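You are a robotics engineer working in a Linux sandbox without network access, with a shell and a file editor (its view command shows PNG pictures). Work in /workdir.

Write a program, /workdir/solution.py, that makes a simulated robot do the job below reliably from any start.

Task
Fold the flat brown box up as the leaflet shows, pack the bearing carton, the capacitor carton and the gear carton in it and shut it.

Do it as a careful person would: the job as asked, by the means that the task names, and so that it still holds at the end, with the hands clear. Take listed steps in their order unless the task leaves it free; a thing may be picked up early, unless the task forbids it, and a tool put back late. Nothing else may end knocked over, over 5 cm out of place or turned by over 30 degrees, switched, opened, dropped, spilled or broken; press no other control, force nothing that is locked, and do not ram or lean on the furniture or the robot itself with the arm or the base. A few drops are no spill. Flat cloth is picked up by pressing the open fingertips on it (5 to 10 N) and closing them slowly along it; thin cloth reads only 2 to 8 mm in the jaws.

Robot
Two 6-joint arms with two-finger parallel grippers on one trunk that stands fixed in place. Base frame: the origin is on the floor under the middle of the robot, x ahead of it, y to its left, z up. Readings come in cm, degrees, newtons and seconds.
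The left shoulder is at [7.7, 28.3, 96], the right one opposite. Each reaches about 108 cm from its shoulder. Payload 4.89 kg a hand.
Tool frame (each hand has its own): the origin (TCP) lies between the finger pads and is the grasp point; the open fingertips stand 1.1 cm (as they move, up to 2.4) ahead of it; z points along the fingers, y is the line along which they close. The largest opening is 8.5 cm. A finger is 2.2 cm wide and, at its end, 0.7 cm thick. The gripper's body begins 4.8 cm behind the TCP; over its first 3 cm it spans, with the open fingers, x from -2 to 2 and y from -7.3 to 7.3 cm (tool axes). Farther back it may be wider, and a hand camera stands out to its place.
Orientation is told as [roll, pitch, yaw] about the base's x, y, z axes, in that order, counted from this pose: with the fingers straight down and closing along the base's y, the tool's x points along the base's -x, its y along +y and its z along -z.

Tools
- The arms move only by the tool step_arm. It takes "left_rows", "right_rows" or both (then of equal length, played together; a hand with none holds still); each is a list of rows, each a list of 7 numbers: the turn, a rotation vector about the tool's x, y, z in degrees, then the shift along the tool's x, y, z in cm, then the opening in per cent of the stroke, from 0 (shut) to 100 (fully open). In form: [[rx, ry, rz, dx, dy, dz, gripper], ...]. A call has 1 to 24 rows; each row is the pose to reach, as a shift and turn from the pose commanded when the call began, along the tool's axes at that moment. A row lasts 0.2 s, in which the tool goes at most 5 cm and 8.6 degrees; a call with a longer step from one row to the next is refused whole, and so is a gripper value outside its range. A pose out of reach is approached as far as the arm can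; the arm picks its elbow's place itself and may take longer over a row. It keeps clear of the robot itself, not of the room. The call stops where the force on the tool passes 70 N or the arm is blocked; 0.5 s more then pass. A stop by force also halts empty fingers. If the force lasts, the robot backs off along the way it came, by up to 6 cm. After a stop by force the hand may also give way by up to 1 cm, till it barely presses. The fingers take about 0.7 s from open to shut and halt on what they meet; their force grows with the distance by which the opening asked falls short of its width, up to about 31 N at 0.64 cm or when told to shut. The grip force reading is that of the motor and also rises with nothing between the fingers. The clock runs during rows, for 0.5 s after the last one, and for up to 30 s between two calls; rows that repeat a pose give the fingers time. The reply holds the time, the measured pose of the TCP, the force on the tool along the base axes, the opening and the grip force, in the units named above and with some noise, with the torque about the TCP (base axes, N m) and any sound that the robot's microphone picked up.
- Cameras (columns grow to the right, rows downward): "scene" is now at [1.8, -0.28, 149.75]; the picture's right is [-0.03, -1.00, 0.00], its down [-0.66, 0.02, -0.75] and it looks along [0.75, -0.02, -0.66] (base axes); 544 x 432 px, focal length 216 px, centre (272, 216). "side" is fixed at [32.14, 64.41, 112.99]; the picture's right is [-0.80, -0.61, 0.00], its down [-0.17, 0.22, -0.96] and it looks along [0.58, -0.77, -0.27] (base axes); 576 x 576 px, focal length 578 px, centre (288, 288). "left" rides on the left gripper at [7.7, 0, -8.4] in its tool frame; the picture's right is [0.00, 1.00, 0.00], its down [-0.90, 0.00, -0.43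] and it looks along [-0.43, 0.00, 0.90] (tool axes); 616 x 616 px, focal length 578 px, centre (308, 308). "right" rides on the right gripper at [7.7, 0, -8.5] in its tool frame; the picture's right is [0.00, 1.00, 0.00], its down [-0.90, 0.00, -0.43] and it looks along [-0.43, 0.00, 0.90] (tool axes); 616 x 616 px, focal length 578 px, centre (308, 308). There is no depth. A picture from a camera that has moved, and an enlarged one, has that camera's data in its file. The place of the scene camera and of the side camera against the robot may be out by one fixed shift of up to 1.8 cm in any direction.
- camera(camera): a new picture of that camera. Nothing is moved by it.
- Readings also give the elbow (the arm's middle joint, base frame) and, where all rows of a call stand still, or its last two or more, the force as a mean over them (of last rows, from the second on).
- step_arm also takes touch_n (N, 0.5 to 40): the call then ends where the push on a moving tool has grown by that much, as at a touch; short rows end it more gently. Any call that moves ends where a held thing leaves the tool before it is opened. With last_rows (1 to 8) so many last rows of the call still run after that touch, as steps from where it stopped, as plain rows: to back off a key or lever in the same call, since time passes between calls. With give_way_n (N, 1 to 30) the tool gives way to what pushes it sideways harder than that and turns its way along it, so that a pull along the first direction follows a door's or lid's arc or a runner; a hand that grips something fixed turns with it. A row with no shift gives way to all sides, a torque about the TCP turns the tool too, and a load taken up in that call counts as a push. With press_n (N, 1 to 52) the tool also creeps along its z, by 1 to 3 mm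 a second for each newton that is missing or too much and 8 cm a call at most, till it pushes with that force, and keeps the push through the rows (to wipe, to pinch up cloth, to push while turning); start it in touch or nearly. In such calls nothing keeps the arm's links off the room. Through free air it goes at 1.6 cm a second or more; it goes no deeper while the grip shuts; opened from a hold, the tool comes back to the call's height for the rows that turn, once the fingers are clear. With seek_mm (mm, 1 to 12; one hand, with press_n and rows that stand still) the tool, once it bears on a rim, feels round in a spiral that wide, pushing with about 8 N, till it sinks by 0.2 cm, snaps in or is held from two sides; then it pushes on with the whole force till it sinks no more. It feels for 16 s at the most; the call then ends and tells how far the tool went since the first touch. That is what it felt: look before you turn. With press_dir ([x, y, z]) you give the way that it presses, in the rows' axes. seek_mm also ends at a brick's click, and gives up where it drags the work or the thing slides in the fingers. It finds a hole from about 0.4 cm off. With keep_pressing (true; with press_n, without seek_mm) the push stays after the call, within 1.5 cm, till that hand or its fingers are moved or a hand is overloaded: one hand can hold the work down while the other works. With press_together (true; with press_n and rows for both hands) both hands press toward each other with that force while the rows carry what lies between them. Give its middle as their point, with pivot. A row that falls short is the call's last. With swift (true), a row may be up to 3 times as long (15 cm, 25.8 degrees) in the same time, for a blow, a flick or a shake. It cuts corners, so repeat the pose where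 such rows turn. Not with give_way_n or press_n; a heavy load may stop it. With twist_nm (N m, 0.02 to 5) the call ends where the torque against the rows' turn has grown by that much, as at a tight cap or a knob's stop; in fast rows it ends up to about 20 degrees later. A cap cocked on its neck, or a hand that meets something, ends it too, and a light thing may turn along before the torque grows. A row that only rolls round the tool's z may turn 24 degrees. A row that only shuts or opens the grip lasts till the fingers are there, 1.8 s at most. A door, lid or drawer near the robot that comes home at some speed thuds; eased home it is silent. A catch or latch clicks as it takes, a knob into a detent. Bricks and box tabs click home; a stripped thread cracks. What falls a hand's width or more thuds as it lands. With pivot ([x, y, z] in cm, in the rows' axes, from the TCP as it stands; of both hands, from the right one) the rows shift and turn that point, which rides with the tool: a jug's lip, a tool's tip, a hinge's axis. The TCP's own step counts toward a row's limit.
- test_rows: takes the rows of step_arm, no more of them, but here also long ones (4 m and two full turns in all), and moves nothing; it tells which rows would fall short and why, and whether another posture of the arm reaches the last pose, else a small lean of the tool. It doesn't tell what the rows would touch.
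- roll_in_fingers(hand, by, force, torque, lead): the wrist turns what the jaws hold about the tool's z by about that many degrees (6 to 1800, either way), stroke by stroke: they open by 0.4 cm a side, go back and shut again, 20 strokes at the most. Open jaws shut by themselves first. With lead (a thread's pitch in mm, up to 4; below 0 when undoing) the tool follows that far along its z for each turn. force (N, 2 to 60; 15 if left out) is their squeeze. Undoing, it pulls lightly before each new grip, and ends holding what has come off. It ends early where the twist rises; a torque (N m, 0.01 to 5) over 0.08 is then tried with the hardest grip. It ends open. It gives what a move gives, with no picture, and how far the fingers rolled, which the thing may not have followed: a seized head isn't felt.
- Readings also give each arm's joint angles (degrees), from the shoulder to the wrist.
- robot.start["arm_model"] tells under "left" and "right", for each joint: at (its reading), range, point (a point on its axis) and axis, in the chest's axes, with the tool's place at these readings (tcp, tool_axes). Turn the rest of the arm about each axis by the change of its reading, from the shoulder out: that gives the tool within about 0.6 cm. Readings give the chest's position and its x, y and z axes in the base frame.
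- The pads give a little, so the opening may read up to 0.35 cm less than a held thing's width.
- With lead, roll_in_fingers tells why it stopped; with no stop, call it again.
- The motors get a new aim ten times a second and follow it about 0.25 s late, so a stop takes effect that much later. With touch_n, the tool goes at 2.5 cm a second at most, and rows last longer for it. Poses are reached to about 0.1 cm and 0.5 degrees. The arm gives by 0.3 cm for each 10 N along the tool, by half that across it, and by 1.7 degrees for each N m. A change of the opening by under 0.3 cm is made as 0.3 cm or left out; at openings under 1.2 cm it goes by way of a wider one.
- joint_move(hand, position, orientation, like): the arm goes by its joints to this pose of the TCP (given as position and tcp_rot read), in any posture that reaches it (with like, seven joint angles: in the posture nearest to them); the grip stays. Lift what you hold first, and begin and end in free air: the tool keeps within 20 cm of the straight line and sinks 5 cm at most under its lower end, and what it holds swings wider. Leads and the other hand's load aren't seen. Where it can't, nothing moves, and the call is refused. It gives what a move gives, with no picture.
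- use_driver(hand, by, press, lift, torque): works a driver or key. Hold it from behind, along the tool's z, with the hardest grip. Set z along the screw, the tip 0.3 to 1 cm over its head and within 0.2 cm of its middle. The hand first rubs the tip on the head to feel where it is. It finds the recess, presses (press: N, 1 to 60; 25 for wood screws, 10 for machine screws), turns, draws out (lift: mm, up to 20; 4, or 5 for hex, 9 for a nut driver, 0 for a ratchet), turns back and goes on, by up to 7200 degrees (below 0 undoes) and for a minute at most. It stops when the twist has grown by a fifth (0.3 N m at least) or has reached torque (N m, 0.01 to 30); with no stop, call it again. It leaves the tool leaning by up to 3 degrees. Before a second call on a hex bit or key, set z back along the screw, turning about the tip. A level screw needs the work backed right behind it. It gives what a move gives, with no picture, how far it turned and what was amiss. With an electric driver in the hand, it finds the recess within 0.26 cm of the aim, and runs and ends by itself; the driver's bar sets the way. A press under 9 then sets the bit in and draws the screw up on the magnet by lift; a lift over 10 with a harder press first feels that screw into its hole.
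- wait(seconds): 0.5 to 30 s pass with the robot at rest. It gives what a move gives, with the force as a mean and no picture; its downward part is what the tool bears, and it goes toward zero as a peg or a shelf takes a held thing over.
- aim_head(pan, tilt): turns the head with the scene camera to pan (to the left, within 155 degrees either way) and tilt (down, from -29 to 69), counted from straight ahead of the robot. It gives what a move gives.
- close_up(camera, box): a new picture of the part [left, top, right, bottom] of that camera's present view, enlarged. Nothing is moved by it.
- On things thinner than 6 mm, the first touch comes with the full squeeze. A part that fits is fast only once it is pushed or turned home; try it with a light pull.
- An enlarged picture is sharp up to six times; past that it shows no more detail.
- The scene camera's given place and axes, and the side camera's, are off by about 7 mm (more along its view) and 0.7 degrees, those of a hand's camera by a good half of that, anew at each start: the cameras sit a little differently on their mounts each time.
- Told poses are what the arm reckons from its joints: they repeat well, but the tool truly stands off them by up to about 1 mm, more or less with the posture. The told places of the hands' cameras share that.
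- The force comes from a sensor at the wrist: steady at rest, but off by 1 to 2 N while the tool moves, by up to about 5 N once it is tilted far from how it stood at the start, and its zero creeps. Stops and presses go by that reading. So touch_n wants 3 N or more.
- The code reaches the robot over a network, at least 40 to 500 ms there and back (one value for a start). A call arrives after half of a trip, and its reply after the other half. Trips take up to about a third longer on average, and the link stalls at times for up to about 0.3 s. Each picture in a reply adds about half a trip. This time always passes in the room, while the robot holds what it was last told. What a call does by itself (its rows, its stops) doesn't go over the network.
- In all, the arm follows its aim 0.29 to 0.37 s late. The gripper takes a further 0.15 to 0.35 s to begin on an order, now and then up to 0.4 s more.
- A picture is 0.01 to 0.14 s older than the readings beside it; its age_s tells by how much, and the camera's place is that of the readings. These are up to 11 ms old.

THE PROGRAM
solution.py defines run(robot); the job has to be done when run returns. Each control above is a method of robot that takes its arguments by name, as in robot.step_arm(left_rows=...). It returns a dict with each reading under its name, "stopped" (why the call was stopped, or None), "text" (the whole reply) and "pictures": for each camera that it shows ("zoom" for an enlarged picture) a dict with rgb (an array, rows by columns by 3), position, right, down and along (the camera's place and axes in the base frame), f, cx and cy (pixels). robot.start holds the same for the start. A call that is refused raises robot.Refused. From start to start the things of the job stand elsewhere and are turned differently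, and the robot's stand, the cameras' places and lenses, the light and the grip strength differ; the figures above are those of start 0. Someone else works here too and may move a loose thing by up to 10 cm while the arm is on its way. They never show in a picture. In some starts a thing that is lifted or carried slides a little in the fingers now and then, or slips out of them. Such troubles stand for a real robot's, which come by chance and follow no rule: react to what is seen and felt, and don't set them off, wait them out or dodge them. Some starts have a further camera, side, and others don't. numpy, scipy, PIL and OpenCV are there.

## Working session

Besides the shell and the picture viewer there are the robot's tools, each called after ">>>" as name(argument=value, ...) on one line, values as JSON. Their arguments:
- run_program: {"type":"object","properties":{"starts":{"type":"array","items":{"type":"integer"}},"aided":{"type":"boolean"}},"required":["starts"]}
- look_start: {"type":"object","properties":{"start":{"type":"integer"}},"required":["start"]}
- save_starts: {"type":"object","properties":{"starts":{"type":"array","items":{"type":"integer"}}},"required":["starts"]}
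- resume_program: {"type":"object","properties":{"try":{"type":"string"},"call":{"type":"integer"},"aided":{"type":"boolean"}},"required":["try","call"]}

Start 0 reads:
clock: 0.0
left_position: [68.37, 36.31, 103.44]
left_tcp_rot: [0.0, 0.1, 0.0]
left_wrist_force: [0.0, 0.0, 0.0]
left_moment: [0.0, 0.0, 0.0]
left_finger_gap: 8.51
left_grip_force: 0.1
left_joint angles: [-7.2, 17.8, 0.0, 85.2, 103.0, 90.0, -7.2]
left_elbow: [19.0, 42.91, 136.5]
right_position: [53.65, -16.12, 103.04]
right_tcp_rot: [0.0, 0.0, 0.0]
right_wrist_force: [0.0, 0.0, 0.0]
right_moment: [0.0, 0.0, 0.0]
right_finger_gap: 8.51
right_grip_force: 0.1
right_joint angles: [14.2, 6.6, 0.0, 99.6, 106.3, 90.0, 14.2]
right_elbow: [10.6, -40.09, 138.19]
chest position: [-0.0, -0.0, 96.0]
chest axes: [[1.0, -0.0002, 0.0], [0.0002, 1.0, 0.0], [0.0, 0.0, 1.0]]
head pan, tilt: [-1.5, 41.0]
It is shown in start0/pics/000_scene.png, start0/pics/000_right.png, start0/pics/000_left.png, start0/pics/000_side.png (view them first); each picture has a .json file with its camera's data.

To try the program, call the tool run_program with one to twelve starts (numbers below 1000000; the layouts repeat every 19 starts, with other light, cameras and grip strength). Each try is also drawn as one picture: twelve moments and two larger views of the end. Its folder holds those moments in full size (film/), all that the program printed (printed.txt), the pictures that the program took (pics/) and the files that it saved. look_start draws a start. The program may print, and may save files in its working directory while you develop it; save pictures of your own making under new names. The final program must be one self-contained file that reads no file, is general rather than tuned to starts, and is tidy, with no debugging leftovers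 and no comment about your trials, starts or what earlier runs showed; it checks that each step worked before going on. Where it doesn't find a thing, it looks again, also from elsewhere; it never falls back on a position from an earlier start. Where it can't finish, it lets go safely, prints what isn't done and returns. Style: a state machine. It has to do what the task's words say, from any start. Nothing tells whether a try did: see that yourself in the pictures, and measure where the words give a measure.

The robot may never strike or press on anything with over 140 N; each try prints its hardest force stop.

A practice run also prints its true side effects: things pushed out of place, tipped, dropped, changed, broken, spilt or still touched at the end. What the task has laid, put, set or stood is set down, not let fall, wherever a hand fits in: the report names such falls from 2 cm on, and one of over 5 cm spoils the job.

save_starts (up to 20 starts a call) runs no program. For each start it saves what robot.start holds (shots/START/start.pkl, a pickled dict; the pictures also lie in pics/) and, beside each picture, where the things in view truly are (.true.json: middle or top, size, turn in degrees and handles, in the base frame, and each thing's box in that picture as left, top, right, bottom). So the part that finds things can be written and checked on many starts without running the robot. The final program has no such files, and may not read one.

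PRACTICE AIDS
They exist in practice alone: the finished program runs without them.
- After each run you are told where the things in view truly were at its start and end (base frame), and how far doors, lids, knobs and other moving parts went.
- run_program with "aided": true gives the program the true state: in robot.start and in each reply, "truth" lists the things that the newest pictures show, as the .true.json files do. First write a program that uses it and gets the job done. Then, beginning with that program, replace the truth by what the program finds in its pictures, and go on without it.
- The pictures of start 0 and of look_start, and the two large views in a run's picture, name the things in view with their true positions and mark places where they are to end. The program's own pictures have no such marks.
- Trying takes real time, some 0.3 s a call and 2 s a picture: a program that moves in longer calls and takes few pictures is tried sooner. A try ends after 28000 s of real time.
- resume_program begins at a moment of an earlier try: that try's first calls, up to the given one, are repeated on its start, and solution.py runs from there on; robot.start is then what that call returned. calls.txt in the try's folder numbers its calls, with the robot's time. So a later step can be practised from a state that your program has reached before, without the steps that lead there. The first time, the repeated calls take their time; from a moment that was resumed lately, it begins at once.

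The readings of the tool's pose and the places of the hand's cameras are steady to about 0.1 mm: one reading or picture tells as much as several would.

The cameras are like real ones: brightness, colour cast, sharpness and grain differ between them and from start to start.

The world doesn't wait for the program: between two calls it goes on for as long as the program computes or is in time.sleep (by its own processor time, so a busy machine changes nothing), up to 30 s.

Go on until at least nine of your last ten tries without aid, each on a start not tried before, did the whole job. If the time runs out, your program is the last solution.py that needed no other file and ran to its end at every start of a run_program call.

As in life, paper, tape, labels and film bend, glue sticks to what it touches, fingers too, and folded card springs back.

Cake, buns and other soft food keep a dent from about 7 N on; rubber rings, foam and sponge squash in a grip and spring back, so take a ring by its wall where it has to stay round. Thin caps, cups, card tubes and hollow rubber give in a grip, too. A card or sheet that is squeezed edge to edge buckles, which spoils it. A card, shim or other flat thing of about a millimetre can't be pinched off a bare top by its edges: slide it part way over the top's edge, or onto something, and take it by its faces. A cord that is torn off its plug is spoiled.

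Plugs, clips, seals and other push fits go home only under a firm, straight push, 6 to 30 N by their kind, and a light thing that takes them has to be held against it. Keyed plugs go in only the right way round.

```bash
cd /workdir; ls -laR . | head -60; cat start0/pics/*.json; nproc; free -g
```

```text
.:
total 16
drwxr-xr-x  4 agent agent 4096 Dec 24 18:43 .
drwxr-xr-x 22 root  root  4096 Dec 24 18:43 ..
drwxr-xr-x  2 agent agent 4096 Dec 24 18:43 pics
drwxr-xr-x  3 agent agent 4096 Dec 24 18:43 start0

./pics:
total 8
drwxr-xr-x 2 agent agent 4096 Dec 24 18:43 .
drwxr-xr-x 4 agent agent 4096 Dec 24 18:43 ..

./start0:
total 12
drwxr-xr-x 3 agent agent 4096 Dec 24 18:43 .
drwxr-xr-x 4 agent agent 4096 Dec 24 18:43 ..
drwxr-xr-x 2 agent agent 4096 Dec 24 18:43 pics

./start0/pics:
total 1780
drwxr-xr-x 2 agent agent   4096 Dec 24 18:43 .
drwxr-xr-x 3 agent agent   4096 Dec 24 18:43 ..
-rw-r--r-- 1 agent agent    188 Jan  1  1970 000_left.json
-rw-r--r-- 1 agent agent 444129 Jan  1  1970 000_left.png
-rw-r--r-- 1 agent agent    193 Jan  1  1970 000_right.json
-rw-r--r-- 1 agent agent 432944 Jan  1  1970 000_right.png
-rw-r--r-- 1 agent agent    193 Jan  1  1970 000_scene.json
-rw-r--r-- 1 agent agent 338527 Jan  1  1970 000_scene.png
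-rw-r--r-- 1 agent agent    196 Jan  1  1970 000_side.json
-rw-r--r-- 1 agent agent 577168 Jan  1  1970 000_side.png
{"position": [60.69, 36.37, 111.87], "right": [0.0008, 1.0, -0.0], "down": [0.9029, -0.0007, 0.43], "along": [0.43, -0.0003, -0.9029], "f": 578.5, "cx": 308.0, "cy": 308.0, "age_s": 0.037}{"position": [45.9, -16.08, 111.56], "right": [-0.0002, 1.0, 0.0009], "down": [0.9023, -0.0002, 0.4311], "along": [0.4311, 0.0008, -0.9023], "f": 578.5, "cx": 308.0, "cy": 308.0, "age_s": 0.04}{"position": [1.8, -0.28, 149.75], "right": [-0.0265, -0.9996, 0.0], "down": [-0.6564, 0.0174, -0.7542], "along": [0.7539, -0.02, -0.6566], "f": 216.5, "cx": 272.0, "cy": 216.0, "age_s": 0.048}{"position": [32.14, 64.41, 112.99], "right": [-0.7955, -0.6059, 0.0], "down": [-0.1651, 0.2168, -0.9621], "along": [0.583, -0.7654, -0.2726], "f": 578.2, "cx": 288.0, "cy": 288.0, "age_s": 0.109}2
               total        used        free      shared  buff/cache   available
Mem:               3           0           3           0           0           3
Swap:              0           0           0
```

View /workdir/start0/pics/000_scene.png

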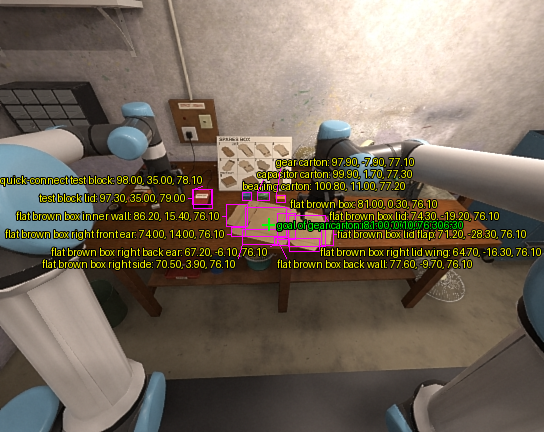

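View /workdir/start0/pics/000_right.png

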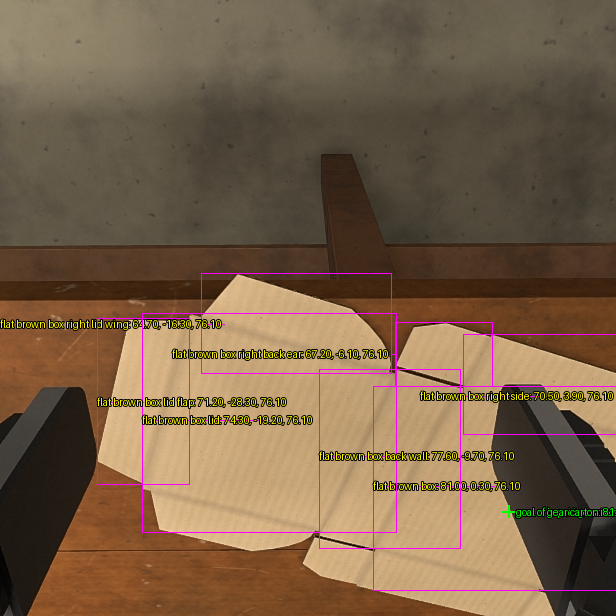

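View /workdir/start0/pics/000_left.png

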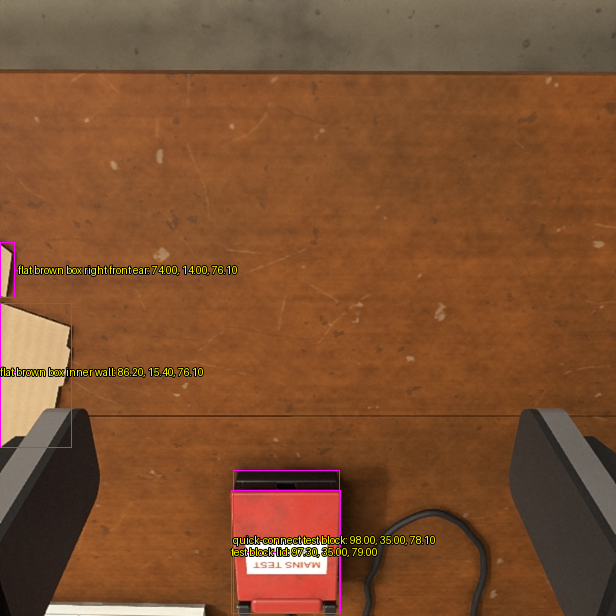

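View /workdir/start0/pics/000_side.png

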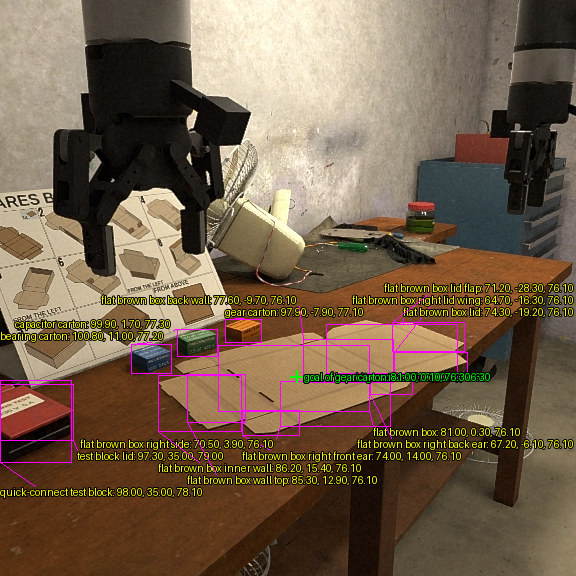

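>>> save_starts(starts=[0,1,2,3,4,5,6,7,8,9,10,11,12,13,14,15,16,17,18])

```text
shots/0: start.pkl, pics/000_scene.true.json, pics/000_right.true.json, pics/000_left.true.json, pics/000_side.true.json
shots/1: start.pkl, pics/000_scene.true.json, pics/000_right.true.json, pics/000_left.true.json, pics/000_side.true.json
shots/2: start.pkl, pics/000_scene.true.json, pics/000_right.true.json, pics/000_left.true.json, pics/000_side.true.json
shots/3: start.pkl, pics/000_scene.true.json, pics/000_right.true.json, pics/000_left.true.json, pics/000_side.true.json
shots/4: start.pkl, pics/000_scene.true.json, pics/000_right.true.json, pics/000_left.true.json, pics/000_side.true.json
shots/5: start.pkl, pics/000_scene.true.json, pics/000_right.true.json, pics/000_left.true.json, pics/000_side.true.json
shots/6: start.pkl, pics/000_scene.true.json, pics/000_right.true.json, pics/000_left.true.json, pics/000_side.true.json
shots/7: start.pkl, pics/000_scene.true.json, pics/000_right.true.json, pics/000_left.true.json, pics/000_side.true.json
shots/8: start.pkl, pics/000_scene.true.json, pics/000_right.true.json, pics/000_left.true.json, pics/000_side.true.json
shots/9: start.pkl, pics/000_scene.true.json, pics/000_right.true.json, pics/000_left.true.json, pics/000_side.true.json
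shots/10: start.pkl, pics/000_scene.true.json, pics/000_right.true.json, pics/000_left.true.json, pics/000_side.true.json
shots/11: start.pkl, pics/000_scene.true.json, pics/000_right.true.json, pics/000_left.true.json, pics/000_side.true.json
shots/12: start.pkl, pics/000_scene.true.json, pics/000_right.true.json, pics/000_left.true.json, pics/000_side.true.json
shots/13: start.pkl, pics/000_scene.true.json, pics/000_right.true.json, pics/000_left.true.json, pics/000_side.true.json
shots/14: start.pkl, pics/000_scene.true.json, pics/000_right.true.json, pics/000_left.true.json, pics/000_side.true.json
shots/15: start.pkl, pics/000_scene.true.json, pics/000_right.true.json, pics/000_left.true.json, pics/000_side.true.json
shots/16: start.pkl, pics/000_scene.true.json, pics/000_right.true.json, pics/000_left.true.json, pics/000_side.true.json
shots/17: start.pkl, pics/000_scene.true.json, pics/000_right.true.json, pics/000_left.true.json, pics/000_side.true.json
shots/18: start.pkl, pics/000_scene.true.json, pics/000_right.true.json, pics/000_left.true.json, pics/000_side.true.json
```

```bash
cd /workdir; ls shots/0 shots/0/pics; cat shots/0/pics/000_scene.true.json; echo; cat shots/0/pics/000_side.true.json; python3 -c "
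import pickle
s=pickle.load(open('shots/0/start.pkl','rb'))
for k,v in s.items():
    if k=='pictures':
        for kk,vv in v.items(): print(kk,{a:(b if a!='rgb' else b.shape) for a,b in vv.items()})
    else: print(k,':',v)
"; python3 -V; pip list 2>/dev/null
```

```text
shots/0:
pics
start.pkl

shots/0/pics:
000_left.json
000_left.png
000_left.true.json
000_right.json
000_right.png
000_right.true.json
000_scene.json
000_scene.png
000_scene.true.json
000_side.json
000_side.png
000_side.true.json
{"time_s": 0.0, "things": [{"name": "flat brown box", "centre": [81.0, 0.3, 76.1], "size": [17.3, 16.3, 0.3], "yaw": 161.0, "tilt": 0, "foot_top_z": [76.0, 76.3], "box": [245, 207, 286, 236]}, {"name": "bearing carton", "centre": [100.8, 11.0, 77.2], "size": [4.4, 4.4, 2.4], "yaw": -95.0, "tilt": 0, "foot_top_z": [76.0, 78.4], "box": [242, 192, 251, 200]}, {"name": "flat brown box inside", "top": [81.0, 0.1, 76.3], "size": [14.6, 12.6], "yaw": 161.0}, {"name": "capacitor carton", "centre": [99.9, 1.7, 77.3], "size": [5.8, 3.4, 2.6], "yaw": -103.0, "tilt": 0, "foot_top_z": [76.0, 78.6], "box": [257, 192, 269, 200]}, {"name": "gear carton", "centre": [97.9, -7.9, 77.1], "size": [5.2, 4.0, 2.2], "yaw": -91.0, "tilt": 0, "foot_top_z": [76.0, 78.2], "box": [276, 195, 285, 202]}, {"name": "flat brown box right lid wing", "centre": [64.7, -16.3, 76.1], "handles": [[63.1, -16.9, 76.1]], "moves": "turns", "axis": [0.32, 0.95, 0.0], "pivot": [66.6, -16.6, 76.1], "now": 0.0, "shut_open": [90.0, 0.0], "box": [289, 238, 319, 251]}, {"name": "flat brown box right back ear", "centre": [67.2, -6.1, 76.1], "handles": [[66.9, -8.2, 76.1]], "moves": "turns", "axis": [-0.95, 0.32, 0.0], "pivot": [68.0, -3.5, 76.1], "now": 0.0, "shut_open": [90.0, 0.0], "box": [274, 237, 288, 245]}, {"name": "flat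 brown box lid", "centre": [74.3, -19.2, 76.1], "moves": "turns", "axis": [-0.95, 0.32, 0.0], "pivot": [76.8, -12.0, 76.1], "now": 0.0, "shut_open": [90.0, 0.0], "box": [288, 215, 325, 246]}, {"name": "flat brown box lid flap", "centre": [71.2, -28.3, 76.1], "handles": [[70.8, -29.5, 76.1]], "moves": "turns", "axis": [-0.95, 0.32, 0.0], "pivot": [71.9, -26.5, 76.1], "now": 0.0, "shut_open": [90.0, 0.0], "box": [321, 222, 333, 245]}, {"name": "flat brown box right front ear", "centre": [74.0, 14.0, 76.1], "handles": [[75.2, 16.0, 76.1]], "moves": "turns", "axis": [0.95, -0.32, 0.0], "pivot": [73.0, 11.3, 76.1], "now": -0.0, "shut_open": [90.0, 0.0], "box": [231, 227, 245, 236]}, {"name": "flat brown box back wall", "centre": [77.6, -9.7, 76.1], "moves": "turns", "axis": [-0.95, 0.32, 0.0], "pivot": [78.4, -7.4, 76.1], "now": -0.0, "shut_open": [90.0, 0.0], "box": [277, 213, 295, 239]}, {"name": "flat brown box right side", "centre": [70.5, 3.9, 76.1], "moves": "turns", "axis": [0.32, 0.95, 0.0], "pivot": [72.8, 3.1, 76.1], "now": 0.0, "shut_open": [90.0, 0.0], "box": [242, 229, 277, 244]}, {"name": "test block lid", "centre": [97.3, 35.0, 79.0], "handles": [[91.4, 35.0, 79.5]], "moves": "turns", "axis": [0.0, 1.0, 0.0], "pivot": [103.2, 35.0, 79.7], "now": -0.0, "shut_open": [0.0, 100.0], "box": [192, 189, 211, 204]}, {"name": "flat brown box inner wall", "centre": [86.2, 15.4, 76.1], "handles": [[86.7, 16.9, 76.1]], "moves": "turns", "axis": [0.95, -0.32, 0.0], "pivot": [85.4, 13.2, 76.1], "now": 0.0, "shut_open": [90.0, 0.0], "box": [226, 204, 247, 226]}, {"name": "flat brown box wall top", "centre": [85.3, 12.9, 76.1], "moves": "turns", "axis": [0.95, -0.32, 0.0], "pivot": [85.2, 12.5, 76.1], "now": -0.0, "shut_open": [90.0, 0.0]}, {"name": "quick-connect test block",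 "centre": [98.0, 35.0, 78.1], "size": [8.0, 12.0, 4.2], "yaw": -90.0, "tilt": 0, "foot_top_z": [76.0, 80.1], "box": [193, 189, 212, 208]}]}
{"time_s": 0.0, "things": [{"name": "flat brown box", "centre": [81.0, 0.3, 76.1], "size": [17.3, 16.3, 0.3], "yaw": 161.0, "tilt": 0, "foot_top_z": [76.0, 76.3], "box": [218, 345, 369, 411]}, {"name": "bearing carton", "centre": [100.8, 11.0, 77.2], "size": [4.4, 4.4, 2.4], "yaw": -95.0, "tilt": 0, "foot_top_z": [76.0, 78.4], "box": [131, 344, 171, 373]}, {"name": "flat brown box inside", "top": [81.0, 0.1, 76.3], "size": [14.6, 12.6], "yaw": 161.0}, {"name": "capacitor carton", "centre": [99.9, 1.7, 77.3], "size": [5.8, 3.4, 2.6], "yaw": -103.0, "tilt": 0, "foot_top_z": [76.0, 78.6], "box": [177, 329, 217, 356]}, {"name": "gear carton", "centre": [97.9, -7.9, 77.1], "size": [5.2, 4.0, 2.2], "yaw": -91.0, "tilt": 0, "foot_top_z": [76.0, 78.2], "box": [225, 319, 261, 342]}, {"name": "flat brown box right lid wing", "centre": [64.7, -16.3, 76.1], "handles": [[63.1, -16.9, 76.1]], "moves": "turns", "axis": [0.32, 0.95, 0.0], "pivot": [66.6, -16.6, 76.1], "now": 0.0, "shut_open": [90.0, 0.0], "box": [394, 352, 467, 376]}, {"name": "flat brown box right back ear", "centre": [67.2, -6.1, 76.1], "handles": [[66.9, -8.2, 76.1]], "moves": "turns", "axis": [-0.95, 0.32, 0.0], "pivot": [68.0, -3.5, 76.1], "now": 0.0, "shut_open": [90.0, 0.0], "box": [370, 373, 412, 394]}, {"name": "flat brown box lid", "centre": [74.3, -19.2, 76.1], "moves": "turns", "axis": [-0.95, 0.32, 0.0], "pivot": [76.8, -12.0, 76.1], "now": 0.0, "shut_open": [90.0, 0.0], "box": [326, 324, 457, 373]}, {"name": "flat brown box lid flap", "centre": [71.2, -28.3, 76.1], "handles": [[70.8, -29.5, 76.1]], "moves": "turns", "axis": [-0.95, 0.32, 0.0], "pivot": [71.9, -26.5, 76.1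], "now": 0.0, "shut_open": [90.0, 0.0], "box": [392, 322, 464, 351]}, {"name": "flat brown box right front ear", "centre": [74.0, 14.0, 76.1], "handles": [[75.2, 16.0, 76.1]], "moves": "turns", "axis": [0.95, -0.32, 0.0], "pivot": [73.0, 11.3, 76.1], "now": -0.0, "shut_open": [90.0, 0.0], "box": [242, 410, 299, 435]}, {"name": "flat brown box back wall", "centre": [77.6, -9.7, 76.1], "moves": "turns", "axis": [-0.95, 0.32, 0.0], "pivot": [78.4, -7.4, 76.1], "now": -0.0, "shut_open": [90.0, 0.0], "box": [303, 339, 393, 382]}, {"name": "flat brown box right side", "centre": [70.5, 3.9, 76.1], "moves": "turns", "axis": [0.32, 0.95, 0.0], "pivot": [72.8, 3.1, 76.1], "now": 0.0, "shut_open": [90.0, 0.0], "box": [280, 381, 390, 426]}, {"name": "test block lid", "centre": [97.3, 35.0, 79.0], "handles": [[91.4, 35.0, 79.5]], "moves": "turns", "axis": [0.0, 1.0, 0.0], "pivot": [103.2, 35.0, 79.7], "now": -0.0, "shut_open": [0.0, 100.0], "box": [0, 384, 73, 440]}, {"name": "flat brown box inner wall", "centre": [86.2, 15.4, 76.1], "handles": [[86.7, 16.9, 76.1]], "moves": "turns", "axis": [0.95, -0.32, 0.0], "pivot": [85.4, 13.2, 76.1], "now": 0.0, "shut_open": [90.0, 0.0], "box": [158, 375, 241, 431]}, {"name": "flat brown box wall top", "centre": [85.3, 12.9, 76.1], "moves": "turns", "axis": [0.95, -0.32, 0.0], "pivot": [85.2, 12.5, 76.1], "now": -0.0, "shut_open": [90.0, 0.0], "box": [187, 374, 245, 422]}, {"name": "quick-connect test block", "centre": [98.0, 35.0, 78.1], "size": [8.0, 12.0, 4.2], "yaw": -90.0, "tilt": 0, "foot_top_z": [76.0, 80.1], "box": [0, 380, 71, 462]}]}stopped : None
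text : clock: 0.0
left_position: [68.37, 36.31, 103.44]
left_tcp_rot: [0.0, 0.1, 0.0]
left_wrist_force: [0.0, 0.0, 0.0]
left_moment: [0.0, 0.0, 0.0]
left_finger_gap: 8.51
left_grip_force: 0.1
left_joint angles: [-7.2, 17.8, 0.0, 85.2, 103.0, 90.0, -7.2]
left_elbow: [19.0, 42.91, 136.5]
right_position: [53.65, -16.12, 103.04]
right_tcp_rot: [0.0, 0.0, 0.0]
right_wrist_force: [0.0, 0.0, 0.0]
right_moment: [0.0, 0.0, 0.0]
right_finger_gap: 8.51
right_grip_force: 0.1
right_joint angles: [14.2, 6.6, 0.0, 99.6, 106.3, 90.0, 14.2]
right_elbow: [10.6, -40.09, 138.19]
chest position: [-0.0, -0.0, 96.0]
chest axes: [[1.0, -0.0002, 0.0], [0.0002, 1.0, 0.0], [0.0, 0.0, 1.0]]
head pan, tilt: [-1.5, 41.0]
clock : 0.0
left_position : [68.37, 36.31, 103.44]
left_tcp_rot : [0.0, 0.1, 0.0]
left_wrist_force : [0.0, 0.0, 0.0]
left_moment : [0.0, 0.0, 0.0]
left_finger_gap : 8.51
left_grip_force : 0.1
left_joint angles : [-7.2, 17.8, 0.0, 85.2, 103.0, 90.0, -7.2]
left_elbow : [19.0, 42.91, 136.5]
right_position : [53.65, -16.12, 103.04]
right_tcp_rot : [0.0, 0.0, 0.0]
right_wrist_force : [0.0, 0.0, 0.0]
right_moment : [0.0, 0.0, 0.0]
right_finger_gap : 8.51
right_grip_force : 0.1
right_joint angles : [14.2, 6.6, 0.0, 99.6, 106.3, 90.0, 14.2]
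right_elbow : [10.6, -40.09, 138.19]
chest position : [-0.0, -0.0, 96.0]
chest axes : [[1.0, -0.0002, 0.0], [0.0002, 1.0, 0.0], [0.0, 0.0, 1.0]]
head pan, tilt : [-1.5, 41.0]
scene {'position': array([  1.8 ,  -0.28, 149.75]), 'right': array([-0.0265, -0.9996,  0.    ]), 'down': array([-0.6564,  0.0174, -0.7542]), 'along': array([ 0.7539, -0.02  , -0.6566]), 'f': 216.5, 'cx': 272.0, 'cy': 216.0, 'age_s': 0.048, 'rgb': (432, 544, 3)}
right {'position': array([ 45.9 , -16.08, 111.56]), 'right': array([-2.e-04,  1.e+00,  9.e-04]), 'down': array([ 9.023e-01, -2.000e-04,  4.311e-01]), 'along': array([ 4.311e-01,  8.000e-04, -9.023e-01]), 'f': 578.5, 'cx': 308.0, 'cy': 308.0, 'age_s': 0.04, 'rgb': (616, 616, 3)}
left {'position': array([ 60.69,  36.37, 111.87]), 'right': array([ 8.e-04,  1.e+00, -0.e+00]), 'down': array([ 9.029e-01, -7.000e-04,  4.300e-01]), 'along': array([ 4.300e-01, -3.000e-04, -9.029e-01]), 'f': 578.5, 'cx': 308.0, 'cy': 308.0, 'age_s': 0.037, 'rgb': (616, 616, 3)}
side {'position': array([ 32.14,  64.41, 112.99]), 'right': array([-0.7955, -0.6059,  0.    ]), 'down': array([-0.1651,  0.2168, -0.9621]), 'along': array([ 0.583 , -0.7654, -0.2726]), 'f': 578.2, 'cx': 288.0, 'cy': 288.0, 'age_s': 0.109, 'rgb': (576, 576, 3)}
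arm_model : {'left': {'at': [-7.17, 17.82, 0.0, 85.2, 102.97, 89.99, -7.2], 'range': [[-170.0, 170.0], [-95.0, 112.0], [0.0, 0.0], [2.0, 164.0], [-66.0, 273.0], [-170.0, 170.0], [-175.0, 175.0]], 'point': [[6.0, 42.0, 0.0], [7.72, 28.31, 0.0], [7.72, 28.31, 0.0], [18.99, 42.93, 40.46], [56.89, 47.7, 31.63], [58.47, 35.09, 31.63], [68.39, 36.34, 21.62]], 'axis': [[0.0, 0.0, -1.0], [-0.1248, 0.9922, 0.0], [0.0, 0.0, 0.0], [-0.1248, 0.9922, 0.0], [0.1248, -0.9922, 0.0], [0.9922, 0.1248, -0.0009], [0.0009, 0.0004, 1.0]], 'slides': [False, False, False, False, False, False, False], 'tcp': [68.37, 36.33, 7.41], 'tool_axes': [[-1.0, 0.0005, 0.0009], [0.0005, 1.0, -0.0004], [-0.0009, -0.0004, -1.0]]}, 'right': {'at': [14.19, 6.62, 0.0, 99.62, 106.25, 89.99, 14.17], 'range': [[-170.0, 170.0], [-95.0, 112.0], [0.0, 0.0], [2.0, 164.0], [-66.0, 273.0], [-170.0, 170.0], [-175.0, 175.0]], 'point': [[6.0, -42.0, 0.0], [2.62, -28.62, 0.0], [2.62, -28.62, 0.0], [10.58, -40.12, 42.22], [47.07, -30.89, 31.26], [43.95, -18.58, 31.26], [53.65, -16.13, 21.26]], 'axis': [[0.0, 0.0, 1.0], [-0.2452, 0.9695, 0.0], [0.0, 0.0, 0.0], [-0.2452, 0.9695, 0.0], [0.2452, -0.9695, 0.0], [-0.9695, -0.2452, -0.0003], [0.0002, 0.0003, -1.0]], 'slides': [False, False, False, False, False, False, False], 'tcp': [53.65, -16.12, 7.05], 'tool_axes': [[-1.0, -0.0004, -0.0002], [-0.0004, 1.0, 0.0003], [0.0002, 0.0003, -1.0]]}}
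Python 3.13.15
```

```bash
cd /workdir; python3 -c "
import json,pickle,glob,os
for s in range(19):
    th={}
    for f in glob.glob(f'shots/{s}/pics/*.true.json'):
        for t in json.load(open(f))['things']: th[t['name']]=t
    st=pickle.load(open(f'shots/{s}/start.pkl','rb'))
    print('---',s,list(st['pictures']), st['left_position'],st['left_tcp_rot'],st['right_position'],st['right_tcp_rot'],st['head pan, tilt'],st['chest position'])
    for n,t in th.items():
        if 'size' in t: print('   ',n,t.get('centre',t.get('top')),t['size'],t['yaw'])
"
python3 -c "
import sys; import importlib
for m in ['numpy','scipy','PIL','cv2','mujoco','matplotlib','skimage']:
    try: print(m, importlib.import_module(m).__version__)
    except Exception as e: print(m,'no')
"
```

```text
--- 0 ['scene', 'right', 'left', 'side'] [68.37, 36.31, 103.44] [0.0, 0.1, 0.0] [53.65, -16.12, 103.04] [0.0, 0.0, 0.0] [-1.5, 41.0] [-0.0, -0.0, 96.0]
    flat brown box [81.0, 0.3, 76.1] [17.3, 16.3, 0.3] 161.0
    bearing carton [100.8, 11.0, 77.2] [4.4, 4.4, 2.4] -95.0
    flat brown box inside [81.0, 0.1, 76.3] [14.6, 12.6] 161.0
    capacitor carton [99.9, 1.7, 77.3] [5.8, 3.4, 2.6] -103.0
    gear carton [97.9, -7.9, 77.1] [5.2, 4.0, 2.2] -91.0
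    quick-connect test block [98.0, 35.0, 78.1] [8.0, 12.0, 4.2] -90.0
--- 1 ['scene', 'right', 'left', 'side'] [59.28, 19.08, 99.97] [0.0, 0.0, 0.0] [70.85, -35.4, 102.48] [-0.2, -0.1, 0.1] [-3.3, 42.9] [-0.02, -0.01, 96.0]
    flat brown box [73.5, -5.6, 76.1] [17.3, 16.3, 0.3] -174.0
    bearing carton [95.7, 12.7, 77.2] [4.4, 4.4, 2.4] -75.0
    flat brown box inside [73.6, -5.8, 76.3] [14.6, 12.6] -174.0
    capacitor carton [95.7, -0.4, 77.3] [5.8, 3.4, 2.6] -107.0
    gear carton [93.1, -9.1, 77.1] [5.2, 4.0, 2.2] -71.0
--- 2 ['scene', 'right', 'left', 'side'] [69.48, 40.18, 105.6] [0.0, 0.0, 0.0] [63.31, -26.25, 99.77] [0.0, -0.1, 0.0] [3.6, 41.1] [-0.01, -0.0, 96.01]
    flat brown box [78.9, -1.1, 76.1] [17.3, 16.3, 0.3] 169.0
    bearing carton [100.7, 17.7, 77.2] [4.4, 4.4, 2.4] -82.0
    flat brown box inside [78.8, -1.2, 76.3] [14.6, 12.6] 169.0
    capacitor carton [97.7, 6.0, 77.3] [5.8, 3.4, 2.6] -86.0
    gear carton [98.4, -3.6, 77.1] [5.2, 4.0, 2.2] -121.0
    quick-connect test block [98.0, 40.0, 78.1] [8.0, 12.0, 4.2] -90.0
--- 3 ['scene', 'right', 'left', 'side'] [53.35, 17.21, 101.58] [0.0, 0.0, 0.0] [66.76, -34.45, 108.89] [0.1, 0.0, -0.1] [1.9, 43.8] [0.01, 0.01, 96.0]
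    flat brown box [72.8, -3.0, 76.1] [17.3, 16.3, 0.3] -174.0
    bearing carton [95.7, 5.2, 77.2] [4.4, 4.4, 2.4] -106.0
    flat brown box inside [72.8, -3.1, 76.3] [14.6, 12.6] -174.0
    capacitor carton [95.2, -3.1, 77.3] [5.8, 3.4, 2.6] -92.0
    gear carton [92.6, -11.7, 77.1] [5.2, 4.0, 2.2] -83.0
--- 4 ['scene', 'right', 'left', 'side'] [61.37, 34.62, 107.67] [0.0, 0.0, 0.0] [53.39, -16.98, 105.06] [0.1, 0.1, 0.0] [-0.5, 37.4] [0.02, -0.0, 96.0]
    flat brown box [65.6, 4.3, 76.1] [17.3, 16.3, 0.3] -179.0
    bearing carton [85.7, 20.1, 77.2] [4.4, 4.4, 2.4] -81.0
    flat brown box inside [65.6, 4.2, 76.3] [14.6, 12.6] -179.0
    capacitor carton [83.1, 11.3, 77.3] [5.8, 3.4, 2.6] -76.0
    gear carton [85.1, 1.7, 77.1] [5.2, 4.0, 2.2] -91.0
--- 5 ['scene', 'right', 'left', 'side'] [54.19, 14.39, 109.82] [-0.1, 0.1, 0.0] [53.83, -36.28, 105.81] [0.0, 0.0, 0.0] [-4.9, 48.9] [0.0, 0.0, 96.01]
    flat brown box [55.2, -10.2, 76.1] [17.3, 16.3, 0.3] 167.0
    bearing carton [80.6, 4.3, 77.2] [4.4, 4.4, 2.4] -73.0
    flat brown box inside [55.1, -10.4, 76.3] [14.6, 12.6] 167.0
    capacitor carton [80.4, -6.8, 77.3] [5.8, 3.4, 2.6] -106.0
    gear carton [80.2, -15.3, 77.1] [5.2, 4.0, 2.2] -90.0
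--- 6 ['scene', 'right', 'left', 'side'] [52.07, 20.62, 108.22] [0.0, 0.1, 0.0] [64.69, -23.61, 103.5] [0.0, 0.0, -0.1] [7.5, 46.8] [0.01, 0.01, 96.0]
    flat brown box [68.6, 6.2, 76.1] [17.3, 16.3, 0.3] -162.0
    bearing carton [90.0, 12.3, 77.2] [4.4, 4.4, 2.4] -94.0
    flat brown box inside [68.7, 6.1, 76.3] [14.6, 12.6] -162.0
    capacitor carton [89.6, 4.7, 77.3] [5.8, 3.4, 2.6] -94.0
    gear carton [90.4, -9.0, 77.1] [5.2, 4.0, 2.2] -69.0
--- 7 ['scene', 'right', 'left', 'side'] [68.58, 41.42, 104.37] [-0.1, -0.2, -0.2] [53.37, -17.04, 109.48] [0.1, 0.0, 0.0] [3.8, 44.8] [-0.0, 0.0, 95.99]
    flat brown box [69.6, 4.2, 76.1] [17.3, 16.3, 0.3] 159.0
    bearing carton [90.3, 13.3, 77.2] [4.4, 4.4, 2.4] -93.0
    flat brown box inside [69.6, 4.0, 76.3] [14.6, 12.6] 159.0
    capacitor carton [90.5, 3.5, 77.3] [5.8, 3.4, 2.6] -71.0
    gear carton [87.4, -6.7, 77.1] [5.2, 4.0, 2.2] -90.0
    quick-connect test block [88.0, 40.0, 78.1] [8.0, 12.0, 4.2] -90.0
--- 8 ['scene', 'right', 'left', 'side'] [66.87, 32.63, 106.57] [0.0, 0.0, 0.0] [66.1, -33.18, 109.6] [0.0, 0.0, 0.0] [1.6, 44.3] [-0.0, 0.01, 96.01]
    flat brown box [71.2, 4.1, 76.1] [17.3, 16.3, 0.3] 171.0
    bearing carton [90.3, 7.8, 77.2] [4.4, 4.4, 2.4] -89.0
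    flat brown box inside [71.1, 4.0, 76.3] [14.6, 12.6] 171.0
    capacitor carton [90.4, -0.9, 77.3] [5.8, 3.4, 2.6] -103.0
    gear carton [87.8, -10.2, 77.1] [5.2, 4.0, 2.2] -121.0
    quick-connect test block [88.0, 35.0, 78.1] [8.0, 12.0, 4.2] -90.0
--- 9 ['scene', 'right', 'left', 'side'] [55.24, 35.7, 103.21] [0.0, -0.1, 0.0] [54.66, -12.37, 107.58] [-0.1, 0.0, -0.1] [13.0, 46.2] [-0.01, -0.01, 96.01]
    flat brown box [60.6, 11.5, 76.1] [17.3, 16.3, 0.3] -169.0
    bearing carton [84.9, 21.7, 77.2] [4.4, 4.4, 2.4] -82.0
    flat brown box inside [60.7, 11.3, 76.3] [14.6, 12.6] -169.0
    capacitor carton [85.2, 11.7, 77.3] [5.8, 3.4, 2.6] -105.0
    gear carton [82.2, 1.4, 77.1] [5.2, 4.0, 2.2] -122.0
--- 10 ['scene', 'right', 'left', 'side'] [64.38, 19.9, 107.09] [0.1, 0.0, -0.1] [62.8, -28.39, 109.87] [0.0, 0.0, 0.0] [4.3, 40.8] [0.0, 0.0, 96.01]
    flat brown box [74.0, -9.6, 76.1] [17.3, 16.3, 0.3] 178.0
    bearing carton [94.3, 5.6, 77.2] [4.4, 4.4, 2.4] -88.0
    flat brown box inside [74.0, -9.8, 76.3] [14.6, 12.6] 178.0
    capacitor carton [95.1, -5.0, 77.3] [5.8, 3.4, 2.6] -83.0
    gear carton [95.2, -17.7, 77.1] [5.2, 4.0, 2.2] -84.0
--- 11 ['scene', 'right', 'left', 'side'] [55.07, 24.71, 106.37] [0.0, 0.0, 0.0] [52.13, -20.56, 107.51] [0.0, 0.0, 0.0] [8.6, 35.1] [-0.01, -0.01, 95.99]
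    flat brown box [67.5, 1.1, 76.1] [17.3, 16.3, 0.3] -176.0
    bearing carton [85.9, 11.2, 77.2] [4.4, 4.4, 2.4] -115.0
    flat brown box inside [67.5, 1.0, 76.3] [14.6, 12.6] -176.0
    capacitor carton [85.6, 1.7, 77.3] [5.8, 3.4, 2.6] -85.0
    gear carton [85.6, -6.7, 77.1] [5.2, 4.0, 2.2] -89.0
--- 12 ['scene', 'right', 'left', 'side'] [57.83, 30.28, 103.77] [0.0, 0.0, 0.0] [51.96, -21.02, 108.41] [0.0, 0.0, -0.1] [16.6, 49.1] [-0.0, 0.01, 96.0]
    flat brown box [65.1, 1.9, 76.1] [17.3, 16.3, 0.3] 179.0
    bearing carton [89.5, 13.8, 77.2] [4.4, 4.4, 2.4] -72.0
    flat brown box inside [65.1, 1.7, 76.3] [14.6, 12.6] 179.0
    capacitor carton [89.0, 4.5, 77.3] [5.8, 3.4, 2.6] -86.0
    gear carton [88.0, -5.0, 77.1] [5.2, 4.0, 2.2] -98.0
--- 13 ['scene', 'right', 'left', 'side'] [66.08, 25.55, 103.54] [0.0, 0.0, 0.0] [50.09, -25.13, 107.12] [0.0, 0.0, 0.0] [-15.9, 40.0] [-0.01, -0.0, 96.01]
    flat brown box [79.7, -8.3, 76.1] [17.3, 16.3, 0.3] -171.0
    bearing carton [99.4, 7.5, 77.2] [4.4, 4.4, 2.4] -110.0
    flat brown box inside [79.8, -8.4, 76.3] [14.6, 12.6] -171.0
    capacitor carton [98.3, -4.8, 77.3] [5.8, 3.4, 2.6] -82.0
    gear carton [100.5, -16.6, 77.1] [5.2, 4.0, 2.2] -101.0
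    quick-connect test block [98.0, 30.0, 78.1] [8.0, 12.0, 4.2] -90.0
--- 14 ['scene', 'right', 'left', 'side'] [66.89, 31.74, 101.47] [0.0, 0.0, 0.0] [52.16, -20.42, 99.88] [0.0, 0.0, 0.0] [0.0, 43.9] [0.01, -0.01, 96.0]
    flat brown box [70.5, 6.3, 76.1] [17.3, 16.3, 0.3] -174.0
    bearing carton [94.8, 11.5, 77.2] [4.4, 4.4, 2.4] -76.0
    flat brown box inside [70.5, 6.1, 76.3] [14.6, 12.6] -174.0
    capacitor carton [95.2, 4.2, 77.3] [5.8, 3.4, 2.6] -87.0
    gear carton [92.3, -8.9, 77.1] [5.2, 4.0, 2.2] -107.0
--- 15 ['scene', 'right', 'left', 'side'] [51.01, 33.89, 105.4] [0.0, 0.0, -0.1] [62.18, -18.39, 99.88] [0.0, 0.0, 0.0] [15.5, 48.3] [-0.0, -0.01, 95.99]
    flat brown box [76.6, 14.7, 76.1] [17.3, 16.3, 0.3] 175.0
    bearing carton [97.2, 15.8, 77.2] [4.4, 4.4, 2.4] -76.0
    flat brown box inside [76.6, 14.6, 76.3] [14.6, 12.6] 175.0
    capacitor carton [97.7, 5.0, 77.3] [5.8, 3.4, 2.6] -100.0
    gear carton [97.0, -8.2, 77.1] [5.2, 4.0, 2.2] -103.0
--- 16 ['scene', 'right', 'left', 'side'] [60.92, 31.77, 108.29] [0.0, 0.0, 0.1] [52.12, -20.56, 105.53] [-0.1, -0.1, 0.3] [5.1, 42.4] [0.02, -0.01, 95.99]
    flat brown box [71.5, 12.0, 76.1] [17.3, 16.3, 0.3] -164.0
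    bearing carton [94.5, 17.0, 77.2] [4.4, 4.4, 2.4] -91.0
    flat brown box inside [71.5, 11.8, 76.3] [14.6, 12.6] -164.0
    capacitor carton [92.7, 9.7, 77.3] [5.8, 3.4, 2.6] -95.0
    gear carton [95.0, -7.2, 77.1] [5.2, 4.0, 2.2] -84.0
--- 17 ['scene', 'right', 'left', 'side'] [52.55, 29.13, 108.6] [0.0, 0.0, 0.0] [53.17, -17.78, 106.85] [-0.1, 0.0, 0.0] [3.4, 39.3] [-0.0, 0.0, 96.0]
    flat brown box [78.0, 9.4, 76.1] [17.3, 16.3, 0.3] -178.0
    bearing carton [100.4, 15.0, 77.2] [4.4, 4.4, 2.4] -76.0
    flat brown box inside [78.0, 9.2, 76.3] [14.6, 12.6] -178.0
    capacitor carton [97.8, 7.3, 77.3] [5.8, 3.4, 2.6] -109.0
    gear carton [100.7, -3.8, 77.1] [5.2, 4.0, 2.2] -71.0
--- 18 ['scene', 'right', 'left', 'side'] [67.16, 27.31, 104.41] [0.0, 0.0, -0.1] [56.76, -34.99, 102.9] [0.0, 0.1, 0.0] [13.5, 35.8] [-0.0, 0.01, 95.99]
    flat brown box [68.5, -8.1, 76.1] [17.3, 16.3, 0.3] -174.0
    bearing carton [84.8, 6.1, 77.2] [4.4, 4.4, 2.4] -98.0
    flat brown box inside [68.5, -8.3, 76.3] [14.6, 12.6] -174.0
    capacitor carton [86.0, -7.2, 77.3] [5.8, 3.4, 2.6] -88.0
    gear carton [85.3, -15.0, 77.1] [5.2, 4.0, 2.2] -90.0
    quick-connect test block [83.0, 30.0, 78.1] [8.0, 12.0, 4.2] -90.0
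numpy 2.3.5
scipy 1.16.1
PIL 12.3.0
cv2 4.12.0
mujoco 3.10.0
matplotlib no
skimage no
```

```bash
cd /workdir; python3 -c "
from PIL import Image
ims=[Image.open(f'shots/{s}/pics/000_scene.png') for s in range(19)]
print([i.size for i in ims])
W=Image.new('RGB',(544*3,432*3))
for k in range(9): W.paste(ims[k],((k%3)*544,(k//3)*432))
W.save('m1.png')
W=Image.new('RGB',(544*3,432*3))
for k in range(9): W.paste(ims[k+9],((k%3)*544,(k//3)*432))
W.save('m2.png')
"
```

```text
[(544, 432), (544, 432), (544, 432), (544, 432), (544, 432), (544, 432), (544, 432), (544, 432), (544, 432), (544, 432), (544, 432), (544, 432), (544, 432), (544, 432), (544, 432), (544, 432), (544, 432), (544, 432), (544, 432)]
```

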